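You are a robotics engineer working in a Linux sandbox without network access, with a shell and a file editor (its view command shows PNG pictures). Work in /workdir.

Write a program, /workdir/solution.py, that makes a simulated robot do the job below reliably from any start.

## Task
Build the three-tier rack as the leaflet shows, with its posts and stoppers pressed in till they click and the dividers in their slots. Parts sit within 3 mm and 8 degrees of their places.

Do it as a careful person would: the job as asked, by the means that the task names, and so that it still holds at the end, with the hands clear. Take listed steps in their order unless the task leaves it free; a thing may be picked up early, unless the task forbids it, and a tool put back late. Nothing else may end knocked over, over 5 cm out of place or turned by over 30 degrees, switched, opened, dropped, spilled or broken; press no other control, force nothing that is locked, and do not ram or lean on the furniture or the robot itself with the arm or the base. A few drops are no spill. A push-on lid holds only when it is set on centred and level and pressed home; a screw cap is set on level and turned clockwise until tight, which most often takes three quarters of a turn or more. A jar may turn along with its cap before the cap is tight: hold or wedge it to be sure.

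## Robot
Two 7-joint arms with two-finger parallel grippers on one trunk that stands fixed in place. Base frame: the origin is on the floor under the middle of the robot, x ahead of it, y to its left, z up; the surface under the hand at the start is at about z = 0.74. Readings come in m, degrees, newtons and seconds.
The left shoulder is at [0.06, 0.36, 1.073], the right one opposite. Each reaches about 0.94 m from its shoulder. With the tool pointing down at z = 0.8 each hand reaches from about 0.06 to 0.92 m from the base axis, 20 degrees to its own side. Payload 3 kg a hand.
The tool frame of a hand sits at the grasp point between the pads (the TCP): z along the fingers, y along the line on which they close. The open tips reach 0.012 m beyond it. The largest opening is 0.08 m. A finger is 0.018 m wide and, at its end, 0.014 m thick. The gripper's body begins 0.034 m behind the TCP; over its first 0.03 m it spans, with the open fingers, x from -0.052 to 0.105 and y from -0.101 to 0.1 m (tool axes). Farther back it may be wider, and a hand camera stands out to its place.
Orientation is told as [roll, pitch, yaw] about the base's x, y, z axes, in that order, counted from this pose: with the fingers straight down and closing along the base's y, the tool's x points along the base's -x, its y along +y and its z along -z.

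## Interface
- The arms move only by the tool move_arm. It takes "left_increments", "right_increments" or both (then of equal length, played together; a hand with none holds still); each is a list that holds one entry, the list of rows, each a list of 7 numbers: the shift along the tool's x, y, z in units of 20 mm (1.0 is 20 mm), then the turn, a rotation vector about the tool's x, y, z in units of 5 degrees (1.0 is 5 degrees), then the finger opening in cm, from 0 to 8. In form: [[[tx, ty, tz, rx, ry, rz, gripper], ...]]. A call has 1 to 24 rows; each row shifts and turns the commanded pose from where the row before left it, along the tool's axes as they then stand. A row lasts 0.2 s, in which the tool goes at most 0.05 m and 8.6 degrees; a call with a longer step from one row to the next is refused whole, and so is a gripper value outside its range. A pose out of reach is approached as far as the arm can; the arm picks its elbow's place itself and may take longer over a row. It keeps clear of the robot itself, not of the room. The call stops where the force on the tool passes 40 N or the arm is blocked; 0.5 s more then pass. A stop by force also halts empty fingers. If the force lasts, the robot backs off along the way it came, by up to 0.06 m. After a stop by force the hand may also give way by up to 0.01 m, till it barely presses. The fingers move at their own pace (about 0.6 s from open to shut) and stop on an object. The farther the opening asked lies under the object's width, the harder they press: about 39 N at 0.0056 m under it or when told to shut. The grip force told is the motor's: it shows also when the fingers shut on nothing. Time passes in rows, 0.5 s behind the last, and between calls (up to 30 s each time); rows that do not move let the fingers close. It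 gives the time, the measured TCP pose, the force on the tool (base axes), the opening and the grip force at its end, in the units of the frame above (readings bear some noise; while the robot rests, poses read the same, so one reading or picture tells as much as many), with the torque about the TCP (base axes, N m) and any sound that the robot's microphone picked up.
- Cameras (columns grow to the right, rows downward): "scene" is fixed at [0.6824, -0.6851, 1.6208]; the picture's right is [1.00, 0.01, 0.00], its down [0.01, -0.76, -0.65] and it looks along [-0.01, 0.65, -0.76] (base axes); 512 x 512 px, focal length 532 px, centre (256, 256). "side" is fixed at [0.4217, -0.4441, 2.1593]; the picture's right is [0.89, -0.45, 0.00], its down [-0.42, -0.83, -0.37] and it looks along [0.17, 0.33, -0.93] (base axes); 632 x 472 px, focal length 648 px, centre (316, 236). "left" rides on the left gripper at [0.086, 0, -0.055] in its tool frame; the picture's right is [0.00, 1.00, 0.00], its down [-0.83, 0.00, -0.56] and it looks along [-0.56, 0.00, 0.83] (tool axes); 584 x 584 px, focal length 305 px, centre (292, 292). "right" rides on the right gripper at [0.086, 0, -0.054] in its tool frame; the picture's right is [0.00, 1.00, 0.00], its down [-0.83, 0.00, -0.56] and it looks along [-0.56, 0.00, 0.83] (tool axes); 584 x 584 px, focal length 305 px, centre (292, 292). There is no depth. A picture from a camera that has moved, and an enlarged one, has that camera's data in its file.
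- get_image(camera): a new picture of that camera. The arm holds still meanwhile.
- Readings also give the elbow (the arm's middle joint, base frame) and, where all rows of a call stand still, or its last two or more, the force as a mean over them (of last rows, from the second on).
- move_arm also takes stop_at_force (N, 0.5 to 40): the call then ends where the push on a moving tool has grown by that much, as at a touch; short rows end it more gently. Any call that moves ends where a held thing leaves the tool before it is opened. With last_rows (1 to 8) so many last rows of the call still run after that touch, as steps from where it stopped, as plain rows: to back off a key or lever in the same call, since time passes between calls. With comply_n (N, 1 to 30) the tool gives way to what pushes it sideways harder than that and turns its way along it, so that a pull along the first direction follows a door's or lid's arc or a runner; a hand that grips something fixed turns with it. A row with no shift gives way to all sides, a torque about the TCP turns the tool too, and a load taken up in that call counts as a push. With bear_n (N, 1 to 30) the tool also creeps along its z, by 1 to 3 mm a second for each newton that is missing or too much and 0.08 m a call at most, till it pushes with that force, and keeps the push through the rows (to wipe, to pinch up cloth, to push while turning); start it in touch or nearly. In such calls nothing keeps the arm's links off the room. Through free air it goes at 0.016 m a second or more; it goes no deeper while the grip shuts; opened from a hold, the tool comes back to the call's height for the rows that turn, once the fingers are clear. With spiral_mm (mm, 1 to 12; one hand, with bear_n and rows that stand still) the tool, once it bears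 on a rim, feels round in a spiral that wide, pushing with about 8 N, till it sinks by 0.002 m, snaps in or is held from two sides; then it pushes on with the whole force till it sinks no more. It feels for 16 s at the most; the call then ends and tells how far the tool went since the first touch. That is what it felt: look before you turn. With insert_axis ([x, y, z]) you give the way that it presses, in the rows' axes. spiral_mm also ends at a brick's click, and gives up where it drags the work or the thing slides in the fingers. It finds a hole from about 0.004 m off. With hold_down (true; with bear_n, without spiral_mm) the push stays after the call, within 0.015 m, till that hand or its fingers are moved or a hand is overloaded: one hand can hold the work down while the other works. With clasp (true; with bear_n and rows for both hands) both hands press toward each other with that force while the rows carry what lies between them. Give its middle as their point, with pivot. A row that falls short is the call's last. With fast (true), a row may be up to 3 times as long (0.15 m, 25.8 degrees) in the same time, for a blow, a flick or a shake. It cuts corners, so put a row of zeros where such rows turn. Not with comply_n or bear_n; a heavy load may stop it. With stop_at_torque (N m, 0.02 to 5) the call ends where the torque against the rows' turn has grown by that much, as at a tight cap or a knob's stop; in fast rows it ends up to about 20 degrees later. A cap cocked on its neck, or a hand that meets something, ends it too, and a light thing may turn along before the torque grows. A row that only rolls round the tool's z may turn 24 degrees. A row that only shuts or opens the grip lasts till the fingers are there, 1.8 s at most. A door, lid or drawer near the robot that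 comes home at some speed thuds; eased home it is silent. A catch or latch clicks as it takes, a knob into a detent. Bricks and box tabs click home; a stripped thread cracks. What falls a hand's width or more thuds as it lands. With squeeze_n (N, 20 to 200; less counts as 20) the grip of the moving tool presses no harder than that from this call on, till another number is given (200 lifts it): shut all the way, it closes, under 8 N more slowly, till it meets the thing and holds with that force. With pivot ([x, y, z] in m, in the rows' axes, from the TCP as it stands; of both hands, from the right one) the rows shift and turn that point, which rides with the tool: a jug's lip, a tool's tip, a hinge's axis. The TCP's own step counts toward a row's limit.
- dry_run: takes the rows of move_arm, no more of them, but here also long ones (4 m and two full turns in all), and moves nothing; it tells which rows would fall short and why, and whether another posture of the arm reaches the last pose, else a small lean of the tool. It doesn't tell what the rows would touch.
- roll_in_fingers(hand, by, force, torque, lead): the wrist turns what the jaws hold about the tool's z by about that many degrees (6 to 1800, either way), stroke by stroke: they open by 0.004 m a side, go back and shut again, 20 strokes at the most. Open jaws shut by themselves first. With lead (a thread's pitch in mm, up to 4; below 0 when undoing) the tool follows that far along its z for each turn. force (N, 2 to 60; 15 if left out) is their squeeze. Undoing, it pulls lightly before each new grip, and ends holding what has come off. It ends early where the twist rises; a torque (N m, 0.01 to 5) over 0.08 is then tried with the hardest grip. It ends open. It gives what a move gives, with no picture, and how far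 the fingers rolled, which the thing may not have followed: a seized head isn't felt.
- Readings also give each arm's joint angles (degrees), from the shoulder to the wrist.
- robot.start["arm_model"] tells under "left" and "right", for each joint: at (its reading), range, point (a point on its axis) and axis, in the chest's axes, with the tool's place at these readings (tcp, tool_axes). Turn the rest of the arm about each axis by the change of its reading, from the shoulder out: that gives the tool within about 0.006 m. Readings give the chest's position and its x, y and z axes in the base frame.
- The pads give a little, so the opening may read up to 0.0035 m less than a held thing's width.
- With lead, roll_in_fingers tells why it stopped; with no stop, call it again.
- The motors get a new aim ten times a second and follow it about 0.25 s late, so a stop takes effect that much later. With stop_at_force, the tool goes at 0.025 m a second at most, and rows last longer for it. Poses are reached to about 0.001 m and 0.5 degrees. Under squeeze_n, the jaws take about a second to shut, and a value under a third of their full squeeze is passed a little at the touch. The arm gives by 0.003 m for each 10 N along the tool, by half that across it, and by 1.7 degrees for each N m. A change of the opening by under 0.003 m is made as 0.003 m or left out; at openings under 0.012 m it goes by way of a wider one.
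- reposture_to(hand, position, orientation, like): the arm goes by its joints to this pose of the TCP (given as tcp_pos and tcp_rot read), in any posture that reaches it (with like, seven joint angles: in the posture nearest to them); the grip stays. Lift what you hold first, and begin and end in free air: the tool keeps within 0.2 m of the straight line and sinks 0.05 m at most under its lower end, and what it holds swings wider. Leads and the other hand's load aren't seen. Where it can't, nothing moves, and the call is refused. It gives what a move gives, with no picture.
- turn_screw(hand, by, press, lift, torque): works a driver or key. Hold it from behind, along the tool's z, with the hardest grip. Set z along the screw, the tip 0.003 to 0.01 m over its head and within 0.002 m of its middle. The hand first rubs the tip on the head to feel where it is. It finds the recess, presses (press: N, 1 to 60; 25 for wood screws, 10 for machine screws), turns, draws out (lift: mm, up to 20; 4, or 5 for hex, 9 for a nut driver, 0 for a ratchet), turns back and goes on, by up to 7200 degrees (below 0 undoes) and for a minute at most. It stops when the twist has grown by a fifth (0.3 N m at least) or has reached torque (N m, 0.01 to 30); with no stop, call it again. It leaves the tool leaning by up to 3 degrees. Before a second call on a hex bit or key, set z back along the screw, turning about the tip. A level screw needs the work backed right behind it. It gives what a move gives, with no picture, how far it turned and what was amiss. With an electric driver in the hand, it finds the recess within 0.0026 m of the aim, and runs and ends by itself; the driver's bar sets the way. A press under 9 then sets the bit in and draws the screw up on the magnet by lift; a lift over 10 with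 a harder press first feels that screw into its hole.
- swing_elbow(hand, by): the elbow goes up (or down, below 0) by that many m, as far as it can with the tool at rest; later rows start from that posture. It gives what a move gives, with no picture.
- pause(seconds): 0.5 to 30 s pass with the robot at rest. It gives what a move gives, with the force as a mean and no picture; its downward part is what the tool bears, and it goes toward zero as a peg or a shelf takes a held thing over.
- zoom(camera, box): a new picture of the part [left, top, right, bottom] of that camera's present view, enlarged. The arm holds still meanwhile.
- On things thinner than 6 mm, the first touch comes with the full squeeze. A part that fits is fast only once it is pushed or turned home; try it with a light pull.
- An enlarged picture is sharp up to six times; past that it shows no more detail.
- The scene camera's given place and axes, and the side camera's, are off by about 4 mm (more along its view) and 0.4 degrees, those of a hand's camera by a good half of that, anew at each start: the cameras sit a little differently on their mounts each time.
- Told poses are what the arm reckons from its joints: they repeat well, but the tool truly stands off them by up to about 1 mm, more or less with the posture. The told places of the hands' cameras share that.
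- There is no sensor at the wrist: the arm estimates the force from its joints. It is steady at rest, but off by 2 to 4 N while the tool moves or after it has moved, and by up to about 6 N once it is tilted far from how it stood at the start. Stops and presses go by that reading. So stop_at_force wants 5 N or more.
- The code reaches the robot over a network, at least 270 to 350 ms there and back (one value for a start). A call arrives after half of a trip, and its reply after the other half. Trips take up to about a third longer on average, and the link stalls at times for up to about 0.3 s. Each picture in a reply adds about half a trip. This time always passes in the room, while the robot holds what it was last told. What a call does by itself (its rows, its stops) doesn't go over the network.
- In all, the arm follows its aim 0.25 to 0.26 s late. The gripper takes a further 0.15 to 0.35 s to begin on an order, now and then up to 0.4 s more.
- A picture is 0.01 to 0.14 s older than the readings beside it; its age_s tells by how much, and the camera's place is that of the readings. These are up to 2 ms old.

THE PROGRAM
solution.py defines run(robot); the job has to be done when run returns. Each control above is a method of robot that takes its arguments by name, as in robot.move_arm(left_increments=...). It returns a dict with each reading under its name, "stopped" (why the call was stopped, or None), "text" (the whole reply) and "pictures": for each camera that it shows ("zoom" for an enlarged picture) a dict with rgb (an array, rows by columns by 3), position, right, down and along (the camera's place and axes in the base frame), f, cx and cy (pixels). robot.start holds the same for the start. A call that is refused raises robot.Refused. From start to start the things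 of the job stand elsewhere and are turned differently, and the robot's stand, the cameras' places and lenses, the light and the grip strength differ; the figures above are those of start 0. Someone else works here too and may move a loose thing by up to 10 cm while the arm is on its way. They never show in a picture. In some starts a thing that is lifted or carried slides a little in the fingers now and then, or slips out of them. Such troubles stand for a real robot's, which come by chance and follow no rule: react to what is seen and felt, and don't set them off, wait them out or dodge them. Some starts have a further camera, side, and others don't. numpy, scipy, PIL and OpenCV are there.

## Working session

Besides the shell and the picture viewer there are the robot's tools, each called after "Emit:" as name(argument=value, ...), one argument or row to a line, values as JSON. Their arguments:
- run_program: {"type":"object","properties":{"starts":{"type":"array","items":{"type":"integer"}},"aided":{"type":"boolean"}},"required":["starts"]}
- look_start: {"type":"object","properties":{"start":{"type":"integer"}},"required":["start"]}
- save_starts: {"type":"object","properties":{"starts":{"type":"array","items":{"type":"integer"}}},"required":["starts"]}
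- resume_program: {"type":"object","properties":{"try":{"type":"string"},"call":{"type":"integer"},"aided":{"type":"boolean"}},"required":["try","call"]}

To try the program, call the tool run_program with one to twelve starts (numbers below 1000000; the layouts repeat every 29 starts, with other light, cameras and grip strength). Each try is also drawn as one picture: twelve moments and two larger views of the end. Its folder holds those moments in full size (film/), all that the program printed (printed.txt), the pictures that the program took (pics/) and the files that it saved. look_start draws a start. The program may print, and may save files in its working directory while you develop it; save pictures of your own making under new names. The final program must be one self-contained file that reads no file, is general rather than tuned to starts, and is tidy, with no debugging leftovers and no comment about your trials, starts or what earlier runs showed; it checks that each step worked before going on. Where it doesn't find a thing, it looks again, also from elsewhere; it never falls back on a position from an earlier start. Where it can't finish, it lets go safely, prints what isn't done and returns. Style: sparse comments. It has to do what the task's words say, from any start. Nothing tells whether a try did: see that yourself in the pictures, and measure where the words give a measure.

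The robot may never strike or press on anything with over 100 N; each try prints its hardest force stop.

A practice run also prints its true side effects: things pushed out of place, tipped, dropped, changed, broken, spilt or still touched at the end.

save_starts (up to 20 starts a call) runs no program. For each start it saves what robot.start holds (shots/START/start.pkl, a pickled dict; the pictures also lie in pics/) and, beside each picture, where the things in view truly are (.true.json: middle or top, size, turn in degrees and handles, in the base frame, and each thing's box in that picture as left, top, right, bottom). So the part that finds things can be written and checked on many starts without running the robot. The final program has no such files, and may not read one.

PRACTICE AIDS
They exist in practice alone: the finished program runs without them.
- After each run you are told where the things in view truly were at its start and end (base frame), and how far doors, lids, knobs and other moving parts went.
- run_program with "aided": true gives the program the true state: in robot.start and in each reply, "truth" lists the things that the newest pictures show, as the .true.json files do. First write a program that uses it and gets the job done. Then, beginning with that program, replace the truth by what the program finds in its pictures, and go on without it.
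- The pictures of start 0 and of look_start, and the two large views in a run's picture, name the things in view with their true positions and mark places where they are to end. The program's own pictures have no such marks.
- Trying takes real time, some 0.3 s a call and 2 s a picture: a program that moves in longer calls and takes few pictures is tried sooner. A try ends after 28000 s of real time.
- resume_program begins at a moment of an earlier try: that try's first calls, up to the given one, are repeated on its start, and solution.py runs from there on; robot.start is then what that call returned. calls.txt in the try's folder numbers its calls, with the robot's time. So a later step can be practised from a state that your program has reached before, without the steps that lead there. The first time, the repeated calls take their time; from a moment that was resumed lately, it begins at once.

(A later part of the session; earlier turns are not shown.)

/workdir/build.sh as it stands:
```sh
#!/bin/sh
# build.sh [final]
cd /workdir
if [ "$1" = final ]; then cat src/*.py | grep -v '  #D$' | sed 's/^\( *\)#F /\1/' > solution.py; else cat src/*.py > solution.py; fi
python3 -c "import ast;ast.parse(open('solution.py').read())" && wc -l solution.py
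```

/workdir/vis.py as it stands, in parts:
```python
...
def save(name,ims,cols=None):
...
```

Emit:
run_program(
  starts=[258,259,260,261,262,263,264,265,266,267,268,269],
)

```text
start 258: the program ran to its end; ended at 978 s after 471 calls; force stops 0; side effects: none; picture: runs/053_start258/film.png
truly, at the start (base frame, m): lavender rack tray middle [0.748, -0.003, 0.769], turned 162.0 degrees; pink rack tray middle [0.768, 0.274, 0.769], turned -90.0 degrees; teal rack tray middle [0.775, -0.308, 0.769], turned 98.0 degrees; yellow divider middle [0.61, -0.18, 0.769], turned -90.0 degrees; yellow divider middle [0.61, -0.232, 0.769], turned -90.0 degrees; yellow divider middle [0.61, -0.284, 0.769], turned -90.0 degrees; yellow divider middle [0.609, -0.336, 0.769], turned -90.0 degrees; white rack post middle [0.575, 0.365, 0.796], turned 180.0 degrees; white rack post middle [0.575, 0.313, 0.796], turned 180.0 degrees; white rack post middle [0.575, 0.261, 0.796], turned 180.0 degrees; white rack post middle [0.575, 0.209, 0.796], turned 180.0 degrees; white rack post middle [0.63, 0.365, 0.796], turned 180.0 degrees; white rack post middle [0.63, 0.313, 0.796], turned 180.0 degrees; white rack post middle [0.63, 0.261, 0.796], turned 180.0 degrees; white rack post middle [0.63, 0.209, 0.796], turned 180.0 degrees; white corner stopper middle [0.574, 0.039, 0.767], turned 126.0 degrees
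truly, at the end (base frame, m): lavender rack tray middle [0.686, 0.01, 0.769], turned 88.0 degrees; pink rack tray middle [0.686, 0.009, 0.874], turned -91.0 degrees; teal rack tray middle [0.686, 0.009, 0.979], turned 88.0 degrees; yellow divider middle [0.685, -0.021, 0.773], turned -92.0 degrees; yellow divider middle [0.687, 0.041, 0.773], turned -92.0 degrees; yellow divider middle [0.685, -0.022, 0.983], turned -92.0 degrees; yellow divider middle [0.686, 0.039, 0.983], turned -92.0 degrees; white rack post middle [0.615, -0.087, 0.821], turned 179.0 degrees; white rack post middle [0.752, -0.092, 0.926], turned -91.0 degrees; white rack post middle [0.757, 0.106, 0.926], turned 176.0 degrees; white rack post middle [0.752, -0.091, 0.821], turned -179.0 degrees; white rack post middle [0.758, 0.107, 0.821], turned 176.0 degrees; white rack post middle [0.62, 0.111, 0.821], turned 180.0 degrees; white rack post middle [0.614, -0.088, 0.926], turned 176.0 degrees; white rack post middle [0.619, 0.11, 0.926], turned 179.0 degrees; white corner stopper middle [0.752, -0.092, 1.002], turned 126.0 degrees
The rack is built.

start 259: the program ran to its end; ended at 1151 s after 554 calls; force stops 0; side effects: none; picture: runs/053_start259/film.png
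truly, at the start (base frame, m): lavender rack tray middle [0.821, 0.002, 0.769], turned -18.0 degrees; pink rack tray middle [0.842, 0.272, 0.769], turned -93.0 degrees; teal rack tray middle [0.825, -0.258, 0.769], turned -93.0 degrees; yellow divider middle [0.665, -0.175, 0.769], turned -93.0 degrees; yellow divider middle [0.663, -0.227, 0.769], turned -93.0 degrees; yellow divider middle [0.66, -0.279, 0.769], turned -93.0 degrees; yellow divider middle [0.658, -0.331, 0.769], turned -93.0 degrees; white rack post middle [0.653, 0.371, 0.796], turned 177.0 degrees; white rack post middle [0.651, 0.319, 0.796], turned 177.0 degrees; white rack post middle [0.648, 0.267, 0.796], turned 177.0 degrees; white rack post middle [0.646, 0.215, 0.796], turned 177.0 degrees; white rack post middle [0.708, 0.368, 0.796], turned 177.0 degrees; white rack post middle [0.705, 0.316, 0.796], turned 177.0 degrees; white rack post middle [0.703, 0.265, 0.796], turned 177.0 degrees; white rack post middle [0.701, 0.213, 0.796], turned 177.0 degrees; white corner stopper middle [0.607, -0.093, 0.76], turned 97.0 degrees
truly, at the end (base frame, m): lavender rack tray middle [0.751, 0.012, 0.769], turned -92.0 degrees; pink rack tray middle [0.751, 0.012, 0.874], turned -92.0 degrees; teal rack tray middle [0.751, 0.013, 0.979], turned -92.0 degrees; yellow divider middle [0.749, -0.019, 0.773], turned -92.0 degrees; yellow divider middle [0.752, 0.043, 0.773], turned 88.0 degrees; yellow divider middle [0.749, -0.018, 0.983], turned -92.0 degrees; yellow divider middle [0.752, 0.044, 0.983], turned 88.0 degrees; white rack post middle [0.677, -0.084, 0.821], turned 176.0 degrees; white rack post middle [0.686, 0.114, 0.821], turned 174.0 degrees; white rack post middle [0.824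, 0.108, 0.926], turned -156.0 degrees; white rack post middle [0.815, -0.09, 0.821], turned 174.0 degrees; white rack post middle [0.824, 0.108, 0.821], turned 175.0 degrees; white rack post middle [0.815, -0.089, 0.926], turned -171.0 degrees; white rack post middle [0.677, -0.084, 0.926], turned 174.0 degrees; white rack post middle [0.686, 0.114, 0.926], turned 174.0 degrees; white corner stopper middle [0.686, 0.115, 1.002], turned 65.0 degrees
Trying again, as the white stopper slipped out.
The rack is built.

start 260: the program ran to its end; ended at 1181 s after 572 calls; force stops 0; side effects: none; picture: runs/053_start260/film.png
truly, at the start (base frame, m): lavender rack tray middle [0.862, 0.063, 0.769], turned -39.0 degrees; pink rack tray middle [0.883, 0.333, 0.769], turned -92.0 degrees; teal rack tray middle [0.875, -0.197, 0.769], turned -92.0 degrees; yellow divider middle [0.714, -0.118, 0.769], turned -92.0 degrees; yellow divider middle [0.713, -0.17, 0.769], turned -92.0 degrees; yellow divider middle [0.711, -0.222, 0.769], turned -92.0 degrees; yellow divider middle [0.71, -0.274, 0.769], turned -92.0 degrees; white rack post middle [0.692, 0.428, 0.796], turned 178.0 degrees; white rack post middle [0.691, 0.376, 0.796], turned 178.0 degrees; white rack post middle [0.689, 0.324, 0.796], turned 178.0 degrees; white rack post middle [0.688, 0.272, 0.796], turned 178.0 degrees; white rack post middle [0.747, 0.426, 0.796], turned 178.0 degrees; white rack post middle [0.746, 0.374, 0.796], turned 178.0 degrees; white rack post middle [0.744, 0.322, 0.796], turned 178.0 degrees; white rack post middle [0.743, 0.27, 0.796], turned 178.0 degrees; white corner stopper middle [0.683, 0.202, 0.76], turned -19.0 degrees
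truly, at the end (base frame, m): lavender rack tray middle [0.798, 0.069, 0.769], turned -90.0 degrees; pink rack tray middle [0.798, 0.068, 0.874], turned -90.0 degrees; teal rack tray middle [0.799, 0.068, 0.979], turned -90.0 degrees; yellow divider middle [0.797, 0.038, 0.773], turned -90.0 degrees; yellow divider middle [0.798, 0.1, 0.773], turned -90.0 degrees; yellow divider middle [0.798, 0.037, 0.983], turned 90.0 degrees; yellow divider middle [0.798, 0.099, 0.983], turned 90.0 degrees; white rack post middle [0.867, -0.03, 0.821], turned -167.0 degrees; white rack post middle [0.729, -0.03, 0.821], turned 179.0 degrees; white rack post middle [0.867, -0.031, 0.926], turned -152.0 degrees; white rack post middle [0.729, -0.03, 0.926], turned 178.0 degrees; white rack post middle [0.867, 0.168, 0.821], turned -166.0 degrees; white rack post middle [0.729, 0.168, 0.821], turned 180.0 degrees; white rack post middle [0.868, 0.167, 0.926], turned -152.0 degrees; white rack post middle [0.73, 0.168, 0.926], turned 177.0 degrees; white corner stopper middle [0.73, 0.167, 1.002], turned -104.0 degrees
The rack is built.

start 261: the program ran to its end; ended at 1141 s after 512 calls; force stops 0; side effects: none; picture: runs/053_start261/film.png
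truly, at the start (base frame, m): lavender rack tray middle [0.77, 0.013, 0.769], turned -90.0 degrees; pink rack tray middle [0.874, 0.336, 0.769], turned 172.0 degrees; teal rack tray middle [0.815, -0.251, 0.769], turned -90.0 degrees; yellow divider middle [0.652, -0.177, 0.769], turned -90.0 degrees; yellow divider middle [0.652, -0.229, 0.769], turned -90.0 degrees; yellow divider middle [0.652, -0.281, 0.769], turned -90.0 degrees; yellow divider middle [0.653, -0.333, 0.769], turned -90.0 degrees; white rack post middle [0.614, 0.368, 0.796], turned -180.0 degrees; white rack post middle [0.614, 0.316, 0.796], turned -180.0 degrees; white rack post middle [0.614, 0.264, 0.796], turned -180.0 degrees; white rack post middle [0.614, 0.212, 0.796], turned -180.0 degrees; white rack post middle [0.669, 0.368, 0.796], turned -180.0 degrees; white rack post middle [0.669, 0.316, 0.796], turned -180.0 degrees; white rack post middle [0.669, 0.264, 0.796], turned -180.0 degrees; white rack post middle [0.669, 0.212, 0.796], turned -180.0 degrees; white corner stopper middle [0.581, -0.029, 0.76], turned -13.0 degrees
truly, at the end (base frame, m): lavender rack tray middle [0.771, 0.013, 0.769], turned -90.0 degrees; pink rack tray middle [0.771, 0.012, 0.874], turned 90.0 degrees; teal rack tray middle [0.771, 0.012, 0.979], turned -90.0 degrees; yellow divider middle [0.771, -0.018, 0.773], turned -90.0 degrees; yellow divider middle [0.771, 0.044, 0.773], turned 90.0 degrees; yellow divider middle [0.772, -0.019, 0.983], turned 90.0 degrees; yellow divider middle [0.771, 0.043, 0.983], turned 90.0 degrees; white rack post middle [0.702, -0.086, 0.821], turned 179.0 degrees; white rack post middle [0.702, 0.112, 0.821], turned -179.0 degrees; white rack post middle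 [0.702, 0.111, 0.926], turned -178.0 degrees; white rack post middle [0.84, -0.086, 0.821], turned 179.0 degrees; white rack post middle [0.84, 0.112, 0.821], turned -164.0 degrees; white rack post middle [0.84, 0.112, 0.926], turned -165.0 degrees; white rack post middle [0.702, -0.087, 0.926], turned 180.0 degrees; white rack post middle [0.84, -0.086, 0.926], turned 134.0 degrees; white corner stopper middle [0.703, -0.087, 1.002], turned -122.0 degrees
The rack is built.

start 262: the program ran to its end; ended at 1130 s after 537 calls; force stops 0; side effects: none; picture: runs/053_start262/film.png
truly, at the start (base frame, m): lavender rack tray middle [0.839, -0.089, 0.769], turned -91.0 degrees; pink rack tray middle [0.885, 0.221, 0.769], turned -76.0 degrees; teal rack tray middle [0.88, -0.354, 0.769], turned -91.0 degrees; yellow divider middle [0.718, -0.277, 0.769], turned -91.0 degrees; yellow divider middle [0.717, -0.329, 0.769], turned -91.0 degrees; yellow divider middle [0.716, -0.381, 0.769], turned -91.0 degrees; yellow divider middle [0.715, -0.432, 0.769], turned -91.0 degrees; white rack post middle [0.69, 0.269, 0.796], turned 179.0 degrees; white rack post middle [0.689, 0.217, 0.796], turned 179.0 degrees; white rack post middle [0.688, 0.165, 0.796], turned 179.0 degrees; white rack post middle [0.688, 0.113, 0.796], turned 179.0 degrees; white rack post middle [0.745, 0.268, 0.796], turned 179.0 degrees; white rack post middle [0.744, 0.216, 0.796], turned 179.0 degrees; white rack post middle [0.743, 0.164, 0.796], turned 179.0 degrees; white rack post middle [0.743, 0.112, 0.796], turned 179.0 degrees; white corner stopper middle [0.703, -0.207, 0.76], turned 41.0 degrees
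truly, at the end (base frame, m): lavender rack tray middle [0.8, -0.027, 0.769], turned -92.0 degrees; pink rack tray middle [0.801, -0.027, 0.874], turned -92.0 degrees; teal rack tray middle [0.801, -0.026, 0.979], turned -92.0 degrees; yellow divider middle [0.8, -0.058, 0.773], turned -92.0 degrees; yellow divider middle [0.801, 0.004, 0.773], turned -92.0 degrees; yellow divider middle [0.8, -0.057, 0.983], turned -92.0 degrees; yellow divider middle [0.802, 0.005, 0.983], turned 88.0 degrees; white rack post middle [0.735, 0.074, 0.821], turned 178.0 degrees; white rack post middle [0.873, 0.07, 0.926], turned 132.0 degrees; white rack post middle [0.867, -0.128, 0.926], turned -168.0 degrees; white rack post middle [0.873, 0.07, 0.821], turned 146.0 degrees; white rack post middle [0.728, -0.124, 0.821], turned -180.0 degrees; white rack post middle [0.729, -0.123, 0.926], turned 177.0 degrees; white rack post middle [0.735, 0.074, 0.926], turned 176.0 degrees; white rack post middle [0.866, -0.128, 0.821], turned 177.0 degrees; white corner stopper middle [0.729, -0.123, 1.002], turned -92.0 degrees
The rack is built.

start 263: the program ran to its end; ended at 1306 s after 596 calls; force stops 0; side effects: none; picture: runs/053_start263/film.png
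truly, at the start (base frame, m): lavender rack tray middle [0.828, 0.001, 0.769], turned -58.0 degrees; pink rack tray middle [0.883, 0.343, 0.769], turned 172.0 degrees; teal rack tray middle [0.84, -0.265, 0.769], turned -90.0 degrees; yellow divider middle [0.677, -0.19, 0.769], turned -90.0 degrees; yellow divider middle [0.677, -0.242, 0.769], turned -90.0 degrees; yellow divider middle [0.677, -0.294, 0.769], turned -90.0 degrees; yellow divider middle [0.677, -0.346, 0.769], turned -90.0 degrees; white rack post middle [0.64, 0.355, 0.796], turned 180.0 degrees; white rack post middle [0.64, 0.303, 0.796], turned 180.0 degrees; white rack post middle [0.64, 0.251, 0.796], turned 180.0 degrees; white rack post middle [0.64, 0.199, 0.796], turned 180.0 degrees; white rack post middle [0.695, 0.355, 0.796], turned 180.0 degrees; white rack post middle [0.695, 0.303, 0.796], turned 180.0 degrees; white rack post middle [0.695, 0.251, 0.796], turned 180.0 degrees; white rack post middle [0.695, 0.199, 0.796], turned 180.0 degrees; white corner stopper middle [0.754, 0.221, 0.76], turned 94.0 degrees
truly, at the end (base frame, m): lavender rack tray middle [0.755, -0.049, 0.769], turned -90.0 degrees; pink rack tray middle [0.754, -0.049, 0.874], turned 91.0 degrees; teal rack tray middle [0.754, -0.05, 0.979], turned -89.0 degrees; yellow divider middle [0.755, -0.079, 0.773], turned -90.0 degrees; yellow divider middle [0.755, -0.017, 0.773], turned 90.0 degrees; yellow divider middle [0.754, -0.081, 0.983], turned 90.0 degrees; yellow divider middle [0.753, -0.019, 0.983], turned 90.0 degrees; white rack post middle [0.823, 0.051, 0.821], turned 137.0 degrees; white rack post middle [0.824, -0.147, 0.926], turned -89.0 degrees; white rack post middle [0.822,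 0.051, 0.926], turned -150.0 degrees; white rack post middle [0.824, -0.147, 0.821], turned 165.0 degrees; white rack post middle [0.686, -0.148, 0.821], turned 180.0 degrees; white rack post middle [0.685, 0.05, 0.821], turned -176.0 degrees; white rack post middle [0.686, -0.149, 0.926], turned 179.0 degrees; white rack post middle [0.684, 0.049, 0.926], turned 179.0 degrees; white corner stopper middle [0.686, -0.149, 1.002], turned -103.0 degrees
Trying again, as the white stopper is not where it was.
Trying again, as the white stopper has turned in the fingers.
The rack is built.

start 264: the program ran to its end; ended at 1195 s after 541 calls; force stops 0; side effects: none; picture: runs/053_start264/film.png
truly, at the start (base frame, m): lavender rack tray middle [0.753, -0.121, 0.769], turned 81.0 degrees; pink rack tray middle [0.769, 0.137, 0.769], turned -90.0 degrees; teal rack tray middle [0.773, -0.393, 0.769], turned -90.0 degrees; yellow divider middle [0.61, -0.317, 0.769], turned -90.0 degrees; yellow divider middle [0.61, -0.369, 0.769], turned -90.0 degrees; yellow divider middle [0.61, -0.421, 0.769], turned -90.0 degrees; yellow divider middle [0.609, -0.473, 0.769], turned -90.0 degrees; white rack post middle [0.576, 0.229, 0.796], turned 180.0 degrees; white rack post middle [0.576, 0.177, 0.796], turned 180.0 degrees; white rack post middle [0.576, 0.125, 0.796], turned 180.0 degrees; white rack post middle [0.575, 0.073, 0.796], turned 180.0 degrees; white rack post middle [0.631, 0.228, 0.796], turned 180.0 degrees; white rack post middle [0.631, 0.176, 0.796], turned 180.0 degrees; white rack post middle [0.631, 0.124, 0.796], turned 180.0 degrees; white rack post middle [0.63, 0.072, 0.796], turned 180.0 degrees; white corner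 stopper middle [0.583, -0.005, 0.76], turned 146.0 degrees
truly, at the end (base frame, m): lavender rack tray middle [0.756, -0.122, 0.769], turned 80.0 degrees; pink rack tray middle [0.755, -0.122, 0.874], turned -99.0 degrees; teal rack tray middle [0.755, -0.121, 0.979], turned -99.0 degrees; yellow divider middle [0.75, -0.153, 0.773], turned -99.0 degrees; yellow divider middle [0.761, -0.092, 0.773], turned -99.0 degrees; yellow divider middle [0.75, -0.152, 0.983], turned -99.0 degrees; yellow divider middle [0.76, -0.091, 0.983], turned -100.0 degrees; white rack post middle [0.704, -0.013, 0.821], turned -173.0 degrees; white rack post middle [0.671, -0.208, 0.926], turned -171.0 degrees; white rack post middle [0.807, -0.231, 0.926], turned 169.0 degrees; white rack post middle [0.807, -0.231, 0.821], turned -175.0 degrees; white rack post middle [0.704, -0.013, 0.926], turned -177.0 degrees; white rack post middle [0.84, -0.035, 0.926], turned 125.0 degrees; white rack post middle [0.671, -0.209, 0.821], turned 167.0 degrees; white rack post middle [0.84, -0.036, 0.821], turned 139.0 degrees; white corner stopper middle [0.671, -0.208, 1.002], turned -120.0 degrees
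The rack is built.

start 265: the program ran to its end; ended at 1305 s after 614 calls; force stops 0; side effects: none; picture: runs/053_start265/film.png
truly, at the start (base frame, m): lavender rack tray middle [0.734, -0.05, 0.769], turned -89.0 degrees; pink rack tray middle [0.77, 0.215, 0.769], turned -89.0 degrees; teal rack tray middle [0.853, -0.37, 0.769], turned -5.0 degrees; yellow divider middle [0.618, -0.241, 0.769], turned -89.0 degrees; yellow divider middle [0.619, -0.293, 0.769], turned -89.0 degrees; yellow divider middle [0.619, -0.345, 0.769], turned -89.0 degrees; yellow divider middle [0.62, -0.397, 0.769], turned -89.0 degrees; white rack post middle [0.576, 0.303, 0.796], turned -179.0 degrees; white rack post middle [0.577, 0.251, 0.796], turned -179.0 degrees; white rack post middle [0.577, 0.199, 0.796], turned -179.0 degrees; white rack post middle [0.578, 0.147, 0.796], turned -179.0 degrees; white rack post middle [0.631, 0.304, 0.796], turned -179.0 degrees; white rack post middle [0.632, 0.252, 0.796], turned -179.0 degrees; white rack post middle [0.632, 0.2, 0.796], turned -179.0 degrees; white rack post middle [0.633, 0.148, 0.796], turned -179.0 degrees; white corner stopper middle [0.63, -0.196, 0.76], turned -64.0 degrees
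truly, at the end (base frame, m): lavender rack tray middle [0.693, -0.031, 0.769], turned -89.0 degrees; pink rack tray middle [0.693, -0.031, 0.874], turned -90.0 degrees; teal rack tray middle [0.692, -0.03, 0.979], turned 91.0 degrees; yellow divider middle [0.693, -0.062, 0.773], turned -90.0 degrees; yellow divider middle [0.692, 0.0, 0.773], turned -90.0 degrees; yellow divider middle [0.693, -0.062, 0.983], turned -90.0 degrees; yellow divider middle [0.692, 0.001, 0.983], turned -89.0 degrees; white rack post middle [0.625, -0.131, 0.821], turned 177.0 degrees; white rack post middle [0.762, -0.129, 0.926], turned -89.0 degrees; white rack post middle [0.761, 0.069, 0.926], turned -172.0 degrees; white rack post middle [0.763, -0.129, 0.821], turned 178.0 degrees; white rack post middle [0.761, 0.069, 0.821], turned -178.0 degrees; white rack post middle [0.623, 0.067, 0.821], turned -179.0 degrees; white rack post middle [0.624, -0.13, 0.926], turned -177.0 degrees; white rack post middle [0.623, 0.068, 0.926], turned 178.0 degrees; white corner stopper middle [0.624, -0.13, 1.002], turned 130.0 degrees
Trying again, as the lavender tray is not where it was.
Trying again, as the white post has slid down to its pin.
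Trying again, as the white post has slid down to its pin.
Trying again, as the white post has slid down to its pin.
Trying again, as the white stopper slipped out.
The rack is built.

start 266: the program ran to its end; ended at 1066 s after 518 calls; force stops 0; side effects: none; picture: runs/053_start266/film.png
truly, at the start (base frame, m): lavender rack tray middle [0.735, -0.071, 0.769], turned -90.0 degrees; pink rack tray middle [0.775, 0.193, 0.769], turned -90.0 degrees; teal rack tray middle [0.779, -0.337, 0.769], turned -90.0 degrees; yellow divider middle [0.616, -0.261, 0.769], turned -90.0 degrees; yellow divider middle [0.616, -0.313, 0.769], turned -90.0 degrees; yellow divider middle [0.616, -0.365, 0.769], turned -90.0 degrees; yellow divider middle [0.615, -0.417, 0.769], turned -90.0 degrees; white rack post middle [0.582, 0.284, 0.796], turned 180.0 degrees; white rack post middle [0.582, 0.232, 0.796], turned 180.0 degrees; white rack post middle [0.582, 0.18, 0.796], turned 180.0 degrees; white rack post middle [0.582, 0.128, 0.796], turned 180.0 degrees; white rack post middle [0.637, 0.284, 0.796], turned 180.0 degrees; white rack post middle [0.637, 0.232, 0.796], turned 180.0 degrees; white rack post middle [0.637, 0.18, 0.796], turned 180.0 degrees; white rack post middle [0.637, 0.128, 0.796], turned 180.0 degrees; white corner stopper middle [0.618, -0.026, 0.76], turned 73.0 degrees
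truly, at the end (base frame, m): lavender rack tray middle [0.735, -0.075, 0.769], turned -91.0 degrees; pink rack tray middle [0.735, -0.074, 0.874], turned -91.0 degrees; teal rack tray middle [0.735, -0.074, 0.979], turned -91.0 degrees; yellow divider middle [0.735, -0.106, 0.773], turned -91.0 degrees; yellow divider middle [0.736, -0.043, 0.773], turned -91.0 degrees; yellow divider middle [0.735, -0.106, 0.983], turned -91.0 degrees; yellow divider middle [0.736, -0.044, 0.983], turned -91.0 degrees; white rack post middle [0.665, -0.173, 0.821], turned -165.0 degrees; white rack post middle [0.667, 0.025, 0.821], turned 179.0 degrees; white rack post middle [0.664, -0.172, 0.926], turned -164.0 degrees; white rack post middle [0.803, -0.175, 0.821], turned 179.0 degrees; white rack post middle [0.805, 0.023, 0.821], turned -154.0 degrees; white rack post middle [0.806, 0.024, 0.926], turned -91.0 degrees; white rack post middle [0.668, 0.026, 0.926], turned 180.0 degrees; white rack post middle [0.802, -0.174, 0.926], turned 165.0 degrees; white corner stopper middle [0.665, -0.172, 1.002], turned -126.0 degrees
The rack is built.

start 267: the program ran to its end; ended at 1127 s after 548 calls; force stops 0; side effects: none; picture: runs/053_start267/film.png
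truly, at the start (base frame, m): lavender rack tray middle [0.813, -0.065, 0.769], turned 89.0 degrees; pink rack tray middle [0.777, 0.226, 0.769], turned -89.0 degrees; teal rack tray middle [0.789, -0.304, 0.769], turned -89.0 degrees; yellow divider middle [0.625, -0.231, 0.769], turned -89.0 degrees; yellow divider middle [0.626, -0.283, 0.769], turned -89.0 degrees; yellow divider middle [0.626, -0.335, 0.769], turned -89.0 degrees; yellow divider middle [0.627, -0.387, 0.769], turned -89.0 degrees; white rack post middle [0.583, 0.314, 0.796], turned -179.0 degrees; white rack post middle [0.583, 0.262, 0.796], turned -179.0 degrees; white rack post middle [0.584, 0.21, 0.796], turned -179.0 degrees; white rack post middle [0.584, 0.158, 0.796], turned -179.0 degrees; white rack post middle [0.638, 0.314, 0.796], turned -179.0 degrees; white rack post middle [0.638, 0.262, 0.796], turned -179.0 degrees; white rack post middle [0.639, 0.21, 0.796], turned -179.0 degrees; white rack post middle [0.639, 0.158, 0.796], turned -179.0 degrees; white corner stopper middle [0.625, 0.041, 0.76], turned 76.0 degrees
truly, at the end (base frame, m): lavender rack tray middle [0.726, -0.041, 0.769], turned 91.0 degrees; pink rack tray middle [0.727, -0.041, 0.874], turned -89.0 degrees; teal rack tray middle [0.727, -0.041, 0.979], turned -89.0 degrees; yellow divider middle [0.726, -0.072, 0.773], turned -89.0 degrees; yellow divider middle [0.725, -0.01, 0.773], turned -89.0 degrees; yellow divider middle [0.728, -0.072, 0.983], turned -90.0 degrees; yellow divider middle [0.727, -0.01, 0.983], turned -90.0 degrees; white rack post middle [0.658, -0.14, 0.821], turned -178.0 degrees; white rack post middle [0.795, 0.059, 0.926], turned -148.0 degrees; white rack post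 middle [0.657, 0.058, 0.926], turned -178.0 degrees; white rack post middle [0.796, -0.139, 0.821], turned -178.0 degrees; white rack post middle [0.794, 0.059, 0.821], turned -165.0 degrees; white rack post middle [0.656, 0.058, 0.821], turned -177.0 degrees; white rack post middle [0.659, -0.14, 0.926], turned -179.0 degrees; white rack post middle [0.797, -0.139, 0.926], turned 168.0 degrees; white corner stopper middle [0.657, 0.057, 1.002], turned 117.0 degrees
Trying again, as the yellow divider slipped out.
The rack is built.

start 268: the program ran to its end; ended at 1045 s after 501 calls; force stops 0; side effects: none; picture: runs/053_start268/film.png
truly, at the start (base frame, m): lavender rack tray middle [0.746, -0.049, 0.769], turned -93.0 degrees; pink rack tray middle [0.797, 0.214, 0.769], turned -93.0 degrees; teal rack tray middle [0.778, -0.316, 0.769], turned -93.0 degrees; yellow divider middle [0.619, -0.233, 0.769], turned -93.0 degrees; yellow divider middle [0.616, -0.285, 0.769], turned -93.0 degrees; yellow divider middle [0.614, -0.336, 0.769], turned -93.0 degrees; yellow divider middle [0.611, -0.388, 0.769], turned -93.0 degrees; white rack post middle [0.609, 0.314, 0.796], turned 177.0 degrees; white rack post middle [0.606, 0.262, 0.796], turned 177.0 degrees; white rack post middle [0.604, 0.21, 0.796], turned 177.0 degrees; white rack post middle [0.601, 0.158, 0.796], turned 177.0 degrees; white rack post middle [0.664, 0.311, 0.796], turned 177.0 degrees; white rack post middle [0.661, 0.259, 0.796], turned 177.0 degrees; white rack post middle [0.659, 0.207, 0.796], turned 177.0 degrees; white rack post middle [0.656, 0.155, 0.796], turned 177.0 degrees; white corner stopper middle [0.606, 0.104, 0.76], turned 27.0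 degrees
truly, at the end (base frame, m): lavender rack tray middle [0.748, -0.048, 0.769], turned -93.0 degrees; pink rack tray middle [0.748, -0.047, 0.874], turned -93.0 degrees; teal rack tray middle [0.748, -0.047, 0.979], turned -93.0 degrees; yellow divider middle [0.746, -0.079, 0.773], turned -93.0 degrees; yellow divider middle [0.749, -0.017, 0.773], turned -93.0 degrees; yellow divider middle [0.746, -0.077, 0.983], turned -93.0 degrees; yellow divider middle [0.75, -0.015, 0.983], turned 87.0 degrees; white rack post middle [0.674, -0.144, 0.821], turned -169.0 degrees; white rack post middle [0.683, 0.054, 0.821], turned 174.0 degrees; white rack post middle [0.674, -0.143, 0.926], turned -168.0 degrees; white rack post middle [0.812, -0.15, 0.821], turned 175.0 degrees; white rack post middle [0.821, 0.048, 0.821], turned -170.0 degrees; white rack post middle [0.821, 0.049, 0.926], turned -155.0 degrees; white rack post middle [0.683, 0.055, 0.926], turned 174.0 degrees; white rack post middle [0.812, -0.149, 0.926], turned 161.0 degrees; white corner stopper middle [0.821, 0.049, 1.002], turned 100.0 degrees
The rack is built.

start 269: the program ran to its end; ended at 1205 s after 569 calls; force stops 0; side effects: none; picture: runs/053_start269/film.png
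truly, at the start (base frame, m): lavender rack tray middle [0.785, -0.053, 0.769], turned -111.0 degrees; pink rack tray middle [0.834, 0.299, 0.769], turned 12.0 degrees; teal rack tray middle [0.79, -0.315, 0.769], turned -90.0 degrees; yellow divider middle [0.627, -0.24, 0.769], turned -90.0 degrees; yellow divider middle [0.627, -0.292, 0.769], turned -90.0 degrees; yellow divider middle [0.627, -0.344, 0.769], turned -90.0 degrees; yellow divider middle [0.627, -0.396, 0.769], turned -90.0 degrees; white rack post middle [0.59, 0.305, 0.796], turned 180.0 degrees; white rack post middle [0.59, 0.253, 0.796], turned 180.0 degrees; white rack post middle [0.59, 0.201, 0.796], turned 180.0 degrees; white rack post middle [0.59, 0.149, 0.796], turned 180.0 degrees; white rack post middle [0.645, 0.305, 0.796], turned 180.0 degrees; white rack post middle [0.645, 0.253, 0.796], turned 180.0 degrees; white rack post middle [0.645, 0.201, 0.796], turned 180.0 degrees; white rack post middle [0.645, 0.149, 0.796], turned 180.0 degrees; white corner stopper middle [0.583, -0.194, 0.76], turned 86.0 degrees
truly, at the end (base frame, m): lavender rack tray middle [0.703, -0.031, 0.769], turned -90.0 degrees; pink rack tray middle [0.704, -0.031, 0.874], turned -90.0 degrees; teal rack tray middle [0.705, -0.031, 0.979], turned -90.0 degrees; yellow divider middle [0.703, -0.063, 0.773], turned -90.0 degrees; yellow divider middle [0.704, -0.001, 0.773], turned -90.0 degrees; yellow divider middle [0.705, -0.062, 0.983], turned -90.0 degrees; yellow divider middle [0.705, 0.0, 0.983], turned -90.0 degrees; white rack post middle [0.773, 0.067, 0.821], turned 177.0 degrees; white rack post middle [0.773, -0.131, 0.926], turned -90.0 degrees; white rack post middle [0.635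, -0.13, 0.926], turned 178.0 degrees; white rack post middle [0.772, -0.131, 0.821], turned -175.0 degrees; white rack post middle [0.634, -0.13, 0.821], turned 176.0 degrees; white rack post middle [0.635, 0.068, 0.821], turned 179.0 degrees; white rack post middle [0.774, 0.067, 0.926], turned -104.0 degrees; white rack post middle [0.636, 0.068, 0.926], turned 179.0 degrees; white corner stopper middle [0.636, 0.068, 1.002], turned 152.0 degrees
Trying again, as the white stopper has turned in the fingers.
Trying again, as the white stopper does not click.
Trying again, as the white stopper cannot be set down as it is held.
The rack is built.
```

```bash
cd /workdir && grep -c "SHORTFALL\|REFUSED\|no watch" runs/053_*/log.txt | tr '\n' ' '; echo; grep -v '^      t' runs/053_start269/log.txt | grep -v picture | grep -n -B14 -A24 "does not click" | cut -c1-210; cat > t_ends.py <<'EOF'
import sys,glob
from PIL import Image, ImageDraw
ds=sorted(glob.glob(f'/workdir/runs/{sys.argv[1]}_start*'))
W=Image.new('RGB',(1600,400*((len(ds)+3)//4)))
for k,d in enumerate(ds):
    im=Image.open(sorted(glob.glob(d+'/film/*.png'))[-1]).convert('RGB').crop((120,0,520,400)); ImageDraw.Draw(im).text((4,4),d[-3:],fill=(255,255,0))
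    W.paste(im,(400*(k%4),400*(k//4)))
W.save('/tmp/ends.png')
EOF
python3 t_ends.py 053
```

```text
runs/053_start258/log.txt:0 runs/053_start259/log.txt:0 runs/053_start260/log.txt:0 runs/053_start261/log.txt:0 runs/053_start262/log.txt:0 runs/053_start263/log.txt:0 runs/053_start264/log.txt:0 runs/053_start265/log.txt:0 runs/053_start266/log.txt:0 runs/053_start267/log.txt:0 runs/053_start268/log.txt:0 runs/053_start269/log.txt:0 
225-pick white stopper at [0.71   0.2397 0.7609] left cost 2.51 (0.7134 0.2425 0.7675 -140.1 0.0 -30.0)
226-   confirm white stopper 0.75 moved [1.7, 1.0, 0.3] lean 76 turn -1.0
227-   grip (0.7128 0.2417 0.7671 -141.2 0.0 -30.0) 0.036 cost 2.70
228-   aim (0.7675 -0.1298 1.0101 -195.1 -0.0 45.6) 1.4
229-   watch 77 cost 2.22 (0.7211 -0.3233 1.1342 75.0 0.0 -36.0)
230-   inspect [('white stopper', 67, 0.73), ('teal tray', 222, 0.8)] held [-0.1, 0.1, 1.6, -0.6, -0.4, -0.6] tier [0.7, -0.0, 0.0, -0.0, 0.0, -0.3] drift [0.6, 0.9, 0.3, -0.1, -0.2, 0.1] [-0.7, 0.3, 1.2, 0.2, 
231-   inspect [('white stopper', 67, 0.97), ('teal tray', 223, 0.83)] held [1.0, 0.1, 0.9, -0.8, -14.9, -0.5] tier [0.7, 0.0, 0.0, -0.0, 0.0, -0.3] drift [0.6, 0.2, 0.4, -0.2, -0.2, -0.0] [0.1, 0.4, 1.1, 0.2, 
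232-TROUBLE the white stopper has turned in the fingers 
233-STEP stopper teal [ 0.7718 -0.1309  0.9851]
234-   aim (0.7655 -0.1324 1.0096 -165.1 -0.9 60.5) 7.1
235-   watch 92 cost 2.33 (0.7719 -0.3298 1.1342 90.0 0.0 -36.0)
236-   inspect [('white stopper', 56, 0.89), ('teal tray', 230, 0.8)] held [0.1, 0.0, -0.5, -0.9, 0.4, -0.3] tier [-0.7, 0.2, 0.0, -0.0, 0.0, 0.0] drift [0.8, 0.3, 0.3, -0.3, -0.2, 0.1] [-0.0, -0.1, 1.1, 0.1, 0
237-   down to 2.9 mm, aside [0.4, -0.0]
238-   pressed to 1.9 mm, clicked False
239:TROUBLE the white stopper does not click 
240-STEP stopper teal [ 0.7717 -0.1316  0.9851]
241-TROUBLE the white stopper cannot be set down as it is held 
242-   aim (0.7117 0.2410 0.7676 -142.5 -1.3 -15.5) 0.4
243-   confirm white stopper 0.88 moved [6.6, -1.7, 0.1] lean 88 turn -1.7
244-   confirm lavender tray 0.88 moved [0.2, 0.7, 0.0] lean 0 turn 0.1
245-   confirm white stopper 0.90 moved [-1.0, -0.9, -0.9] lean 90 turn -0.4
246-STEP stopper teal [ 0.772  -0.1308  0.9851]
247-pick white stopper at [0.7173 0.2382 0.7605] left cost 3.75 (0.7225 0.2421 0.7659 -143.3 0.0 -30.0)
248-   confirm white stopper 0.81 moved [-0.7, -0.4, -0.1] lean 89 turn 0.4
249-   grip (0.7218 0.2418 0.7660 -142.9 0.0 -30.0) 0.036 cost 3.73
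250-   aim (0.7668 -0.1322 1.0142 -165.3 -0.0 59.0) 1.9
251-   watch 92 cost 2.48 (0.7721 -0.3297 1.1343 90.0 0.0 -36.0)
252-   inspect [('white stopper', 57, 0.84), ('teal tray', 221, 0.8)] held [-0.2, 1.1, -2.1, -1.1, 1.6, -0.4] tier [-1.4, 1.1, -0.0, -0.0, -0.0, 0.1] drift [1.4, 1.9, -0.7, -0.2, -0.1, 0.2] [-0.3, 4.7, 7.2, 1.1
253-   inspect [('white stopper', 54, 0.85), ('teal tray', 222, 0.79)] held [-0.3, 1.0, -2.1, -2.4, 1.6, 0.4] tier [-1.6, 1.1, -0.0, -0.0, -0.0, 0.1] drift [1.5, 1.9, -0.6, -0.2, -0.1, 0.2] [-0.4, 4.6, 7.2, 1.1
254-   down to 1.7 mm, aside [0.5, -0.5]
255-   pressed to 0.3 mm, clicked True
```

View /tmp/ends.png

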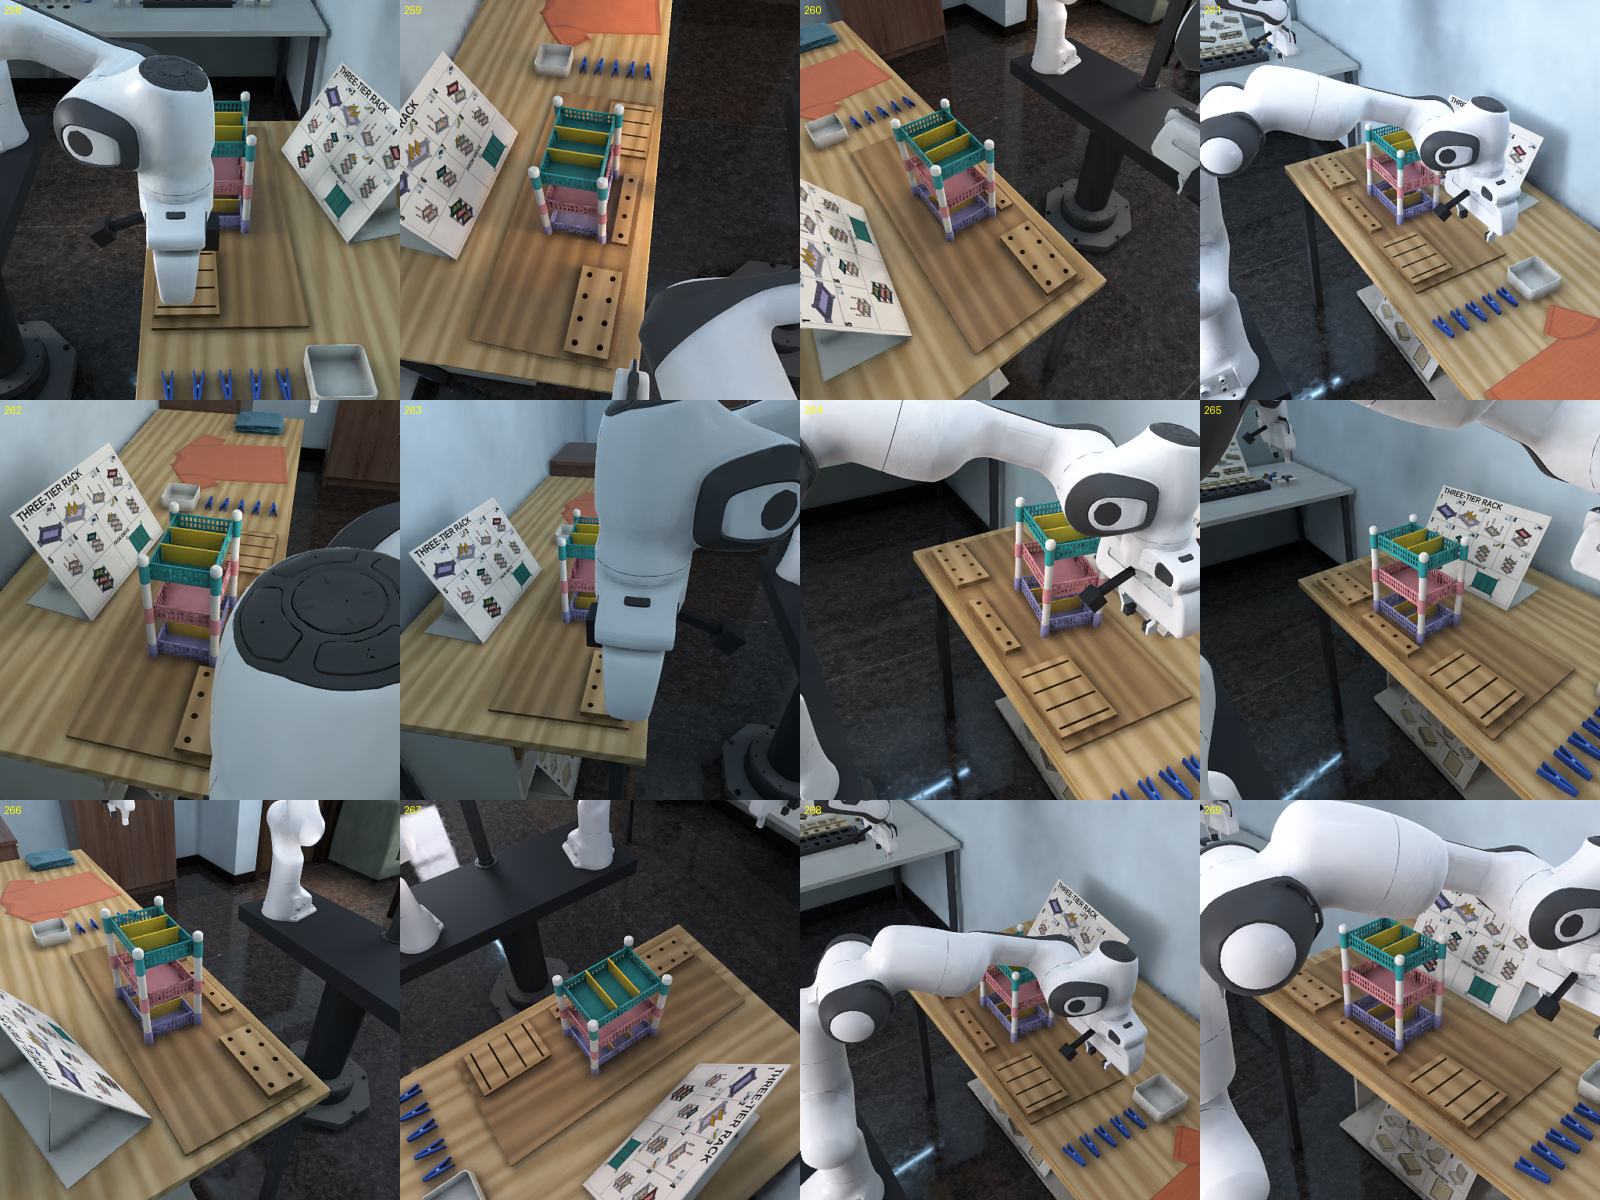

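```bash
cd /workdir && grep -c "clicked True" runs/053_*/log.txt | cut -d: -f2 | tr '\n' ' '; ./build.sh final && awk 'length>120' solution.py | head; python3 t_unused.py; grep -n "#D\|note(\|dump(\|DROPS\|RESUME\|pickle\|open(" solution.py; rm -rf bak/src_k; cp -r src bak/src_k; cp solution.py bak/final_k.py; grep -n "^ *#" solution.py | cut -c1-150; head -30 solution.py
```

```text
12 12 12 12 12 12 12 12 12 12 12 12 2406 solution.py
unused local __init__ {'self'}
undefined set()
202:        # The hand's white body at the foot of the picture gives a first idea of how the table will look.
860:                    # On its head it looks the same but for the peg.
964:            # The joints move in small steps, so only a part of a small error is taken up.
1030:        # A stop by force halts the fingers, so the order is then given again.
1243:        # A fingertip may brush a loose stopper, which gives way.
1248:        # A lost tray may lie on top of anything.
1296:            # A straight wrist could flip over, so the hand points more nearly down there.
1374:            # Taken end to end, a stopper springs out unless its peg is well on the pad.
1531:# How a part may have tipped (degrees) and slid down (mm) in the fingers.
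1664:        # What was measured from close by stands, unless the part has moved since.
1701:                    # Posts beside the rack go first. The right arm reaches only the nearest, so they are kept for it.
1780:            # A white part shows badly against the leaflet.
2083:            # A stopper that stands on its head is only tipped so far that it falls on its side.
2120:                # A round part soon rolls out from under the fingers.
2277:        # The dividers next to the rack go first, as it will soon stand in their way.
2314:                # What has got beside the rack meanwhile is out of reach once the posts stand.
"""Builds the three-tier rack: finds the parts with the hand cameras, plans each grasp and checks each step."""
import itertools
from collections import namedtuple
from dataclasses import dataclass

import cv2
import numpy as np
from scipy import ndimage
from scipy.spatial import ConvexHull
from scipy.spatial.transform import Rotation

MM = 0.001
DEG = np.pi / 180
UP = np.array([0.0, 0.0, 1.0])
DOWN = np.diag([-1.0, 1.0, -1.0])

TABLE = 0.740
BOARD = 0.749
HOLDER = 0.7645
TRAY_HEIGHT = 0.040
TIER = 0.105
PEG = 0.014
SOCKETS = [(x, y) for x in (-0.099, 0.099) for y in (-0.069, 0.069)]
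SLOTS = (-0.031, 0.031)
TRAYS = ('lavender', 'pink', 'teal')


def pose(place=(0, 0, 0), turn=None):
    result = np.eye(4)
    result[:3, 3] = place
```

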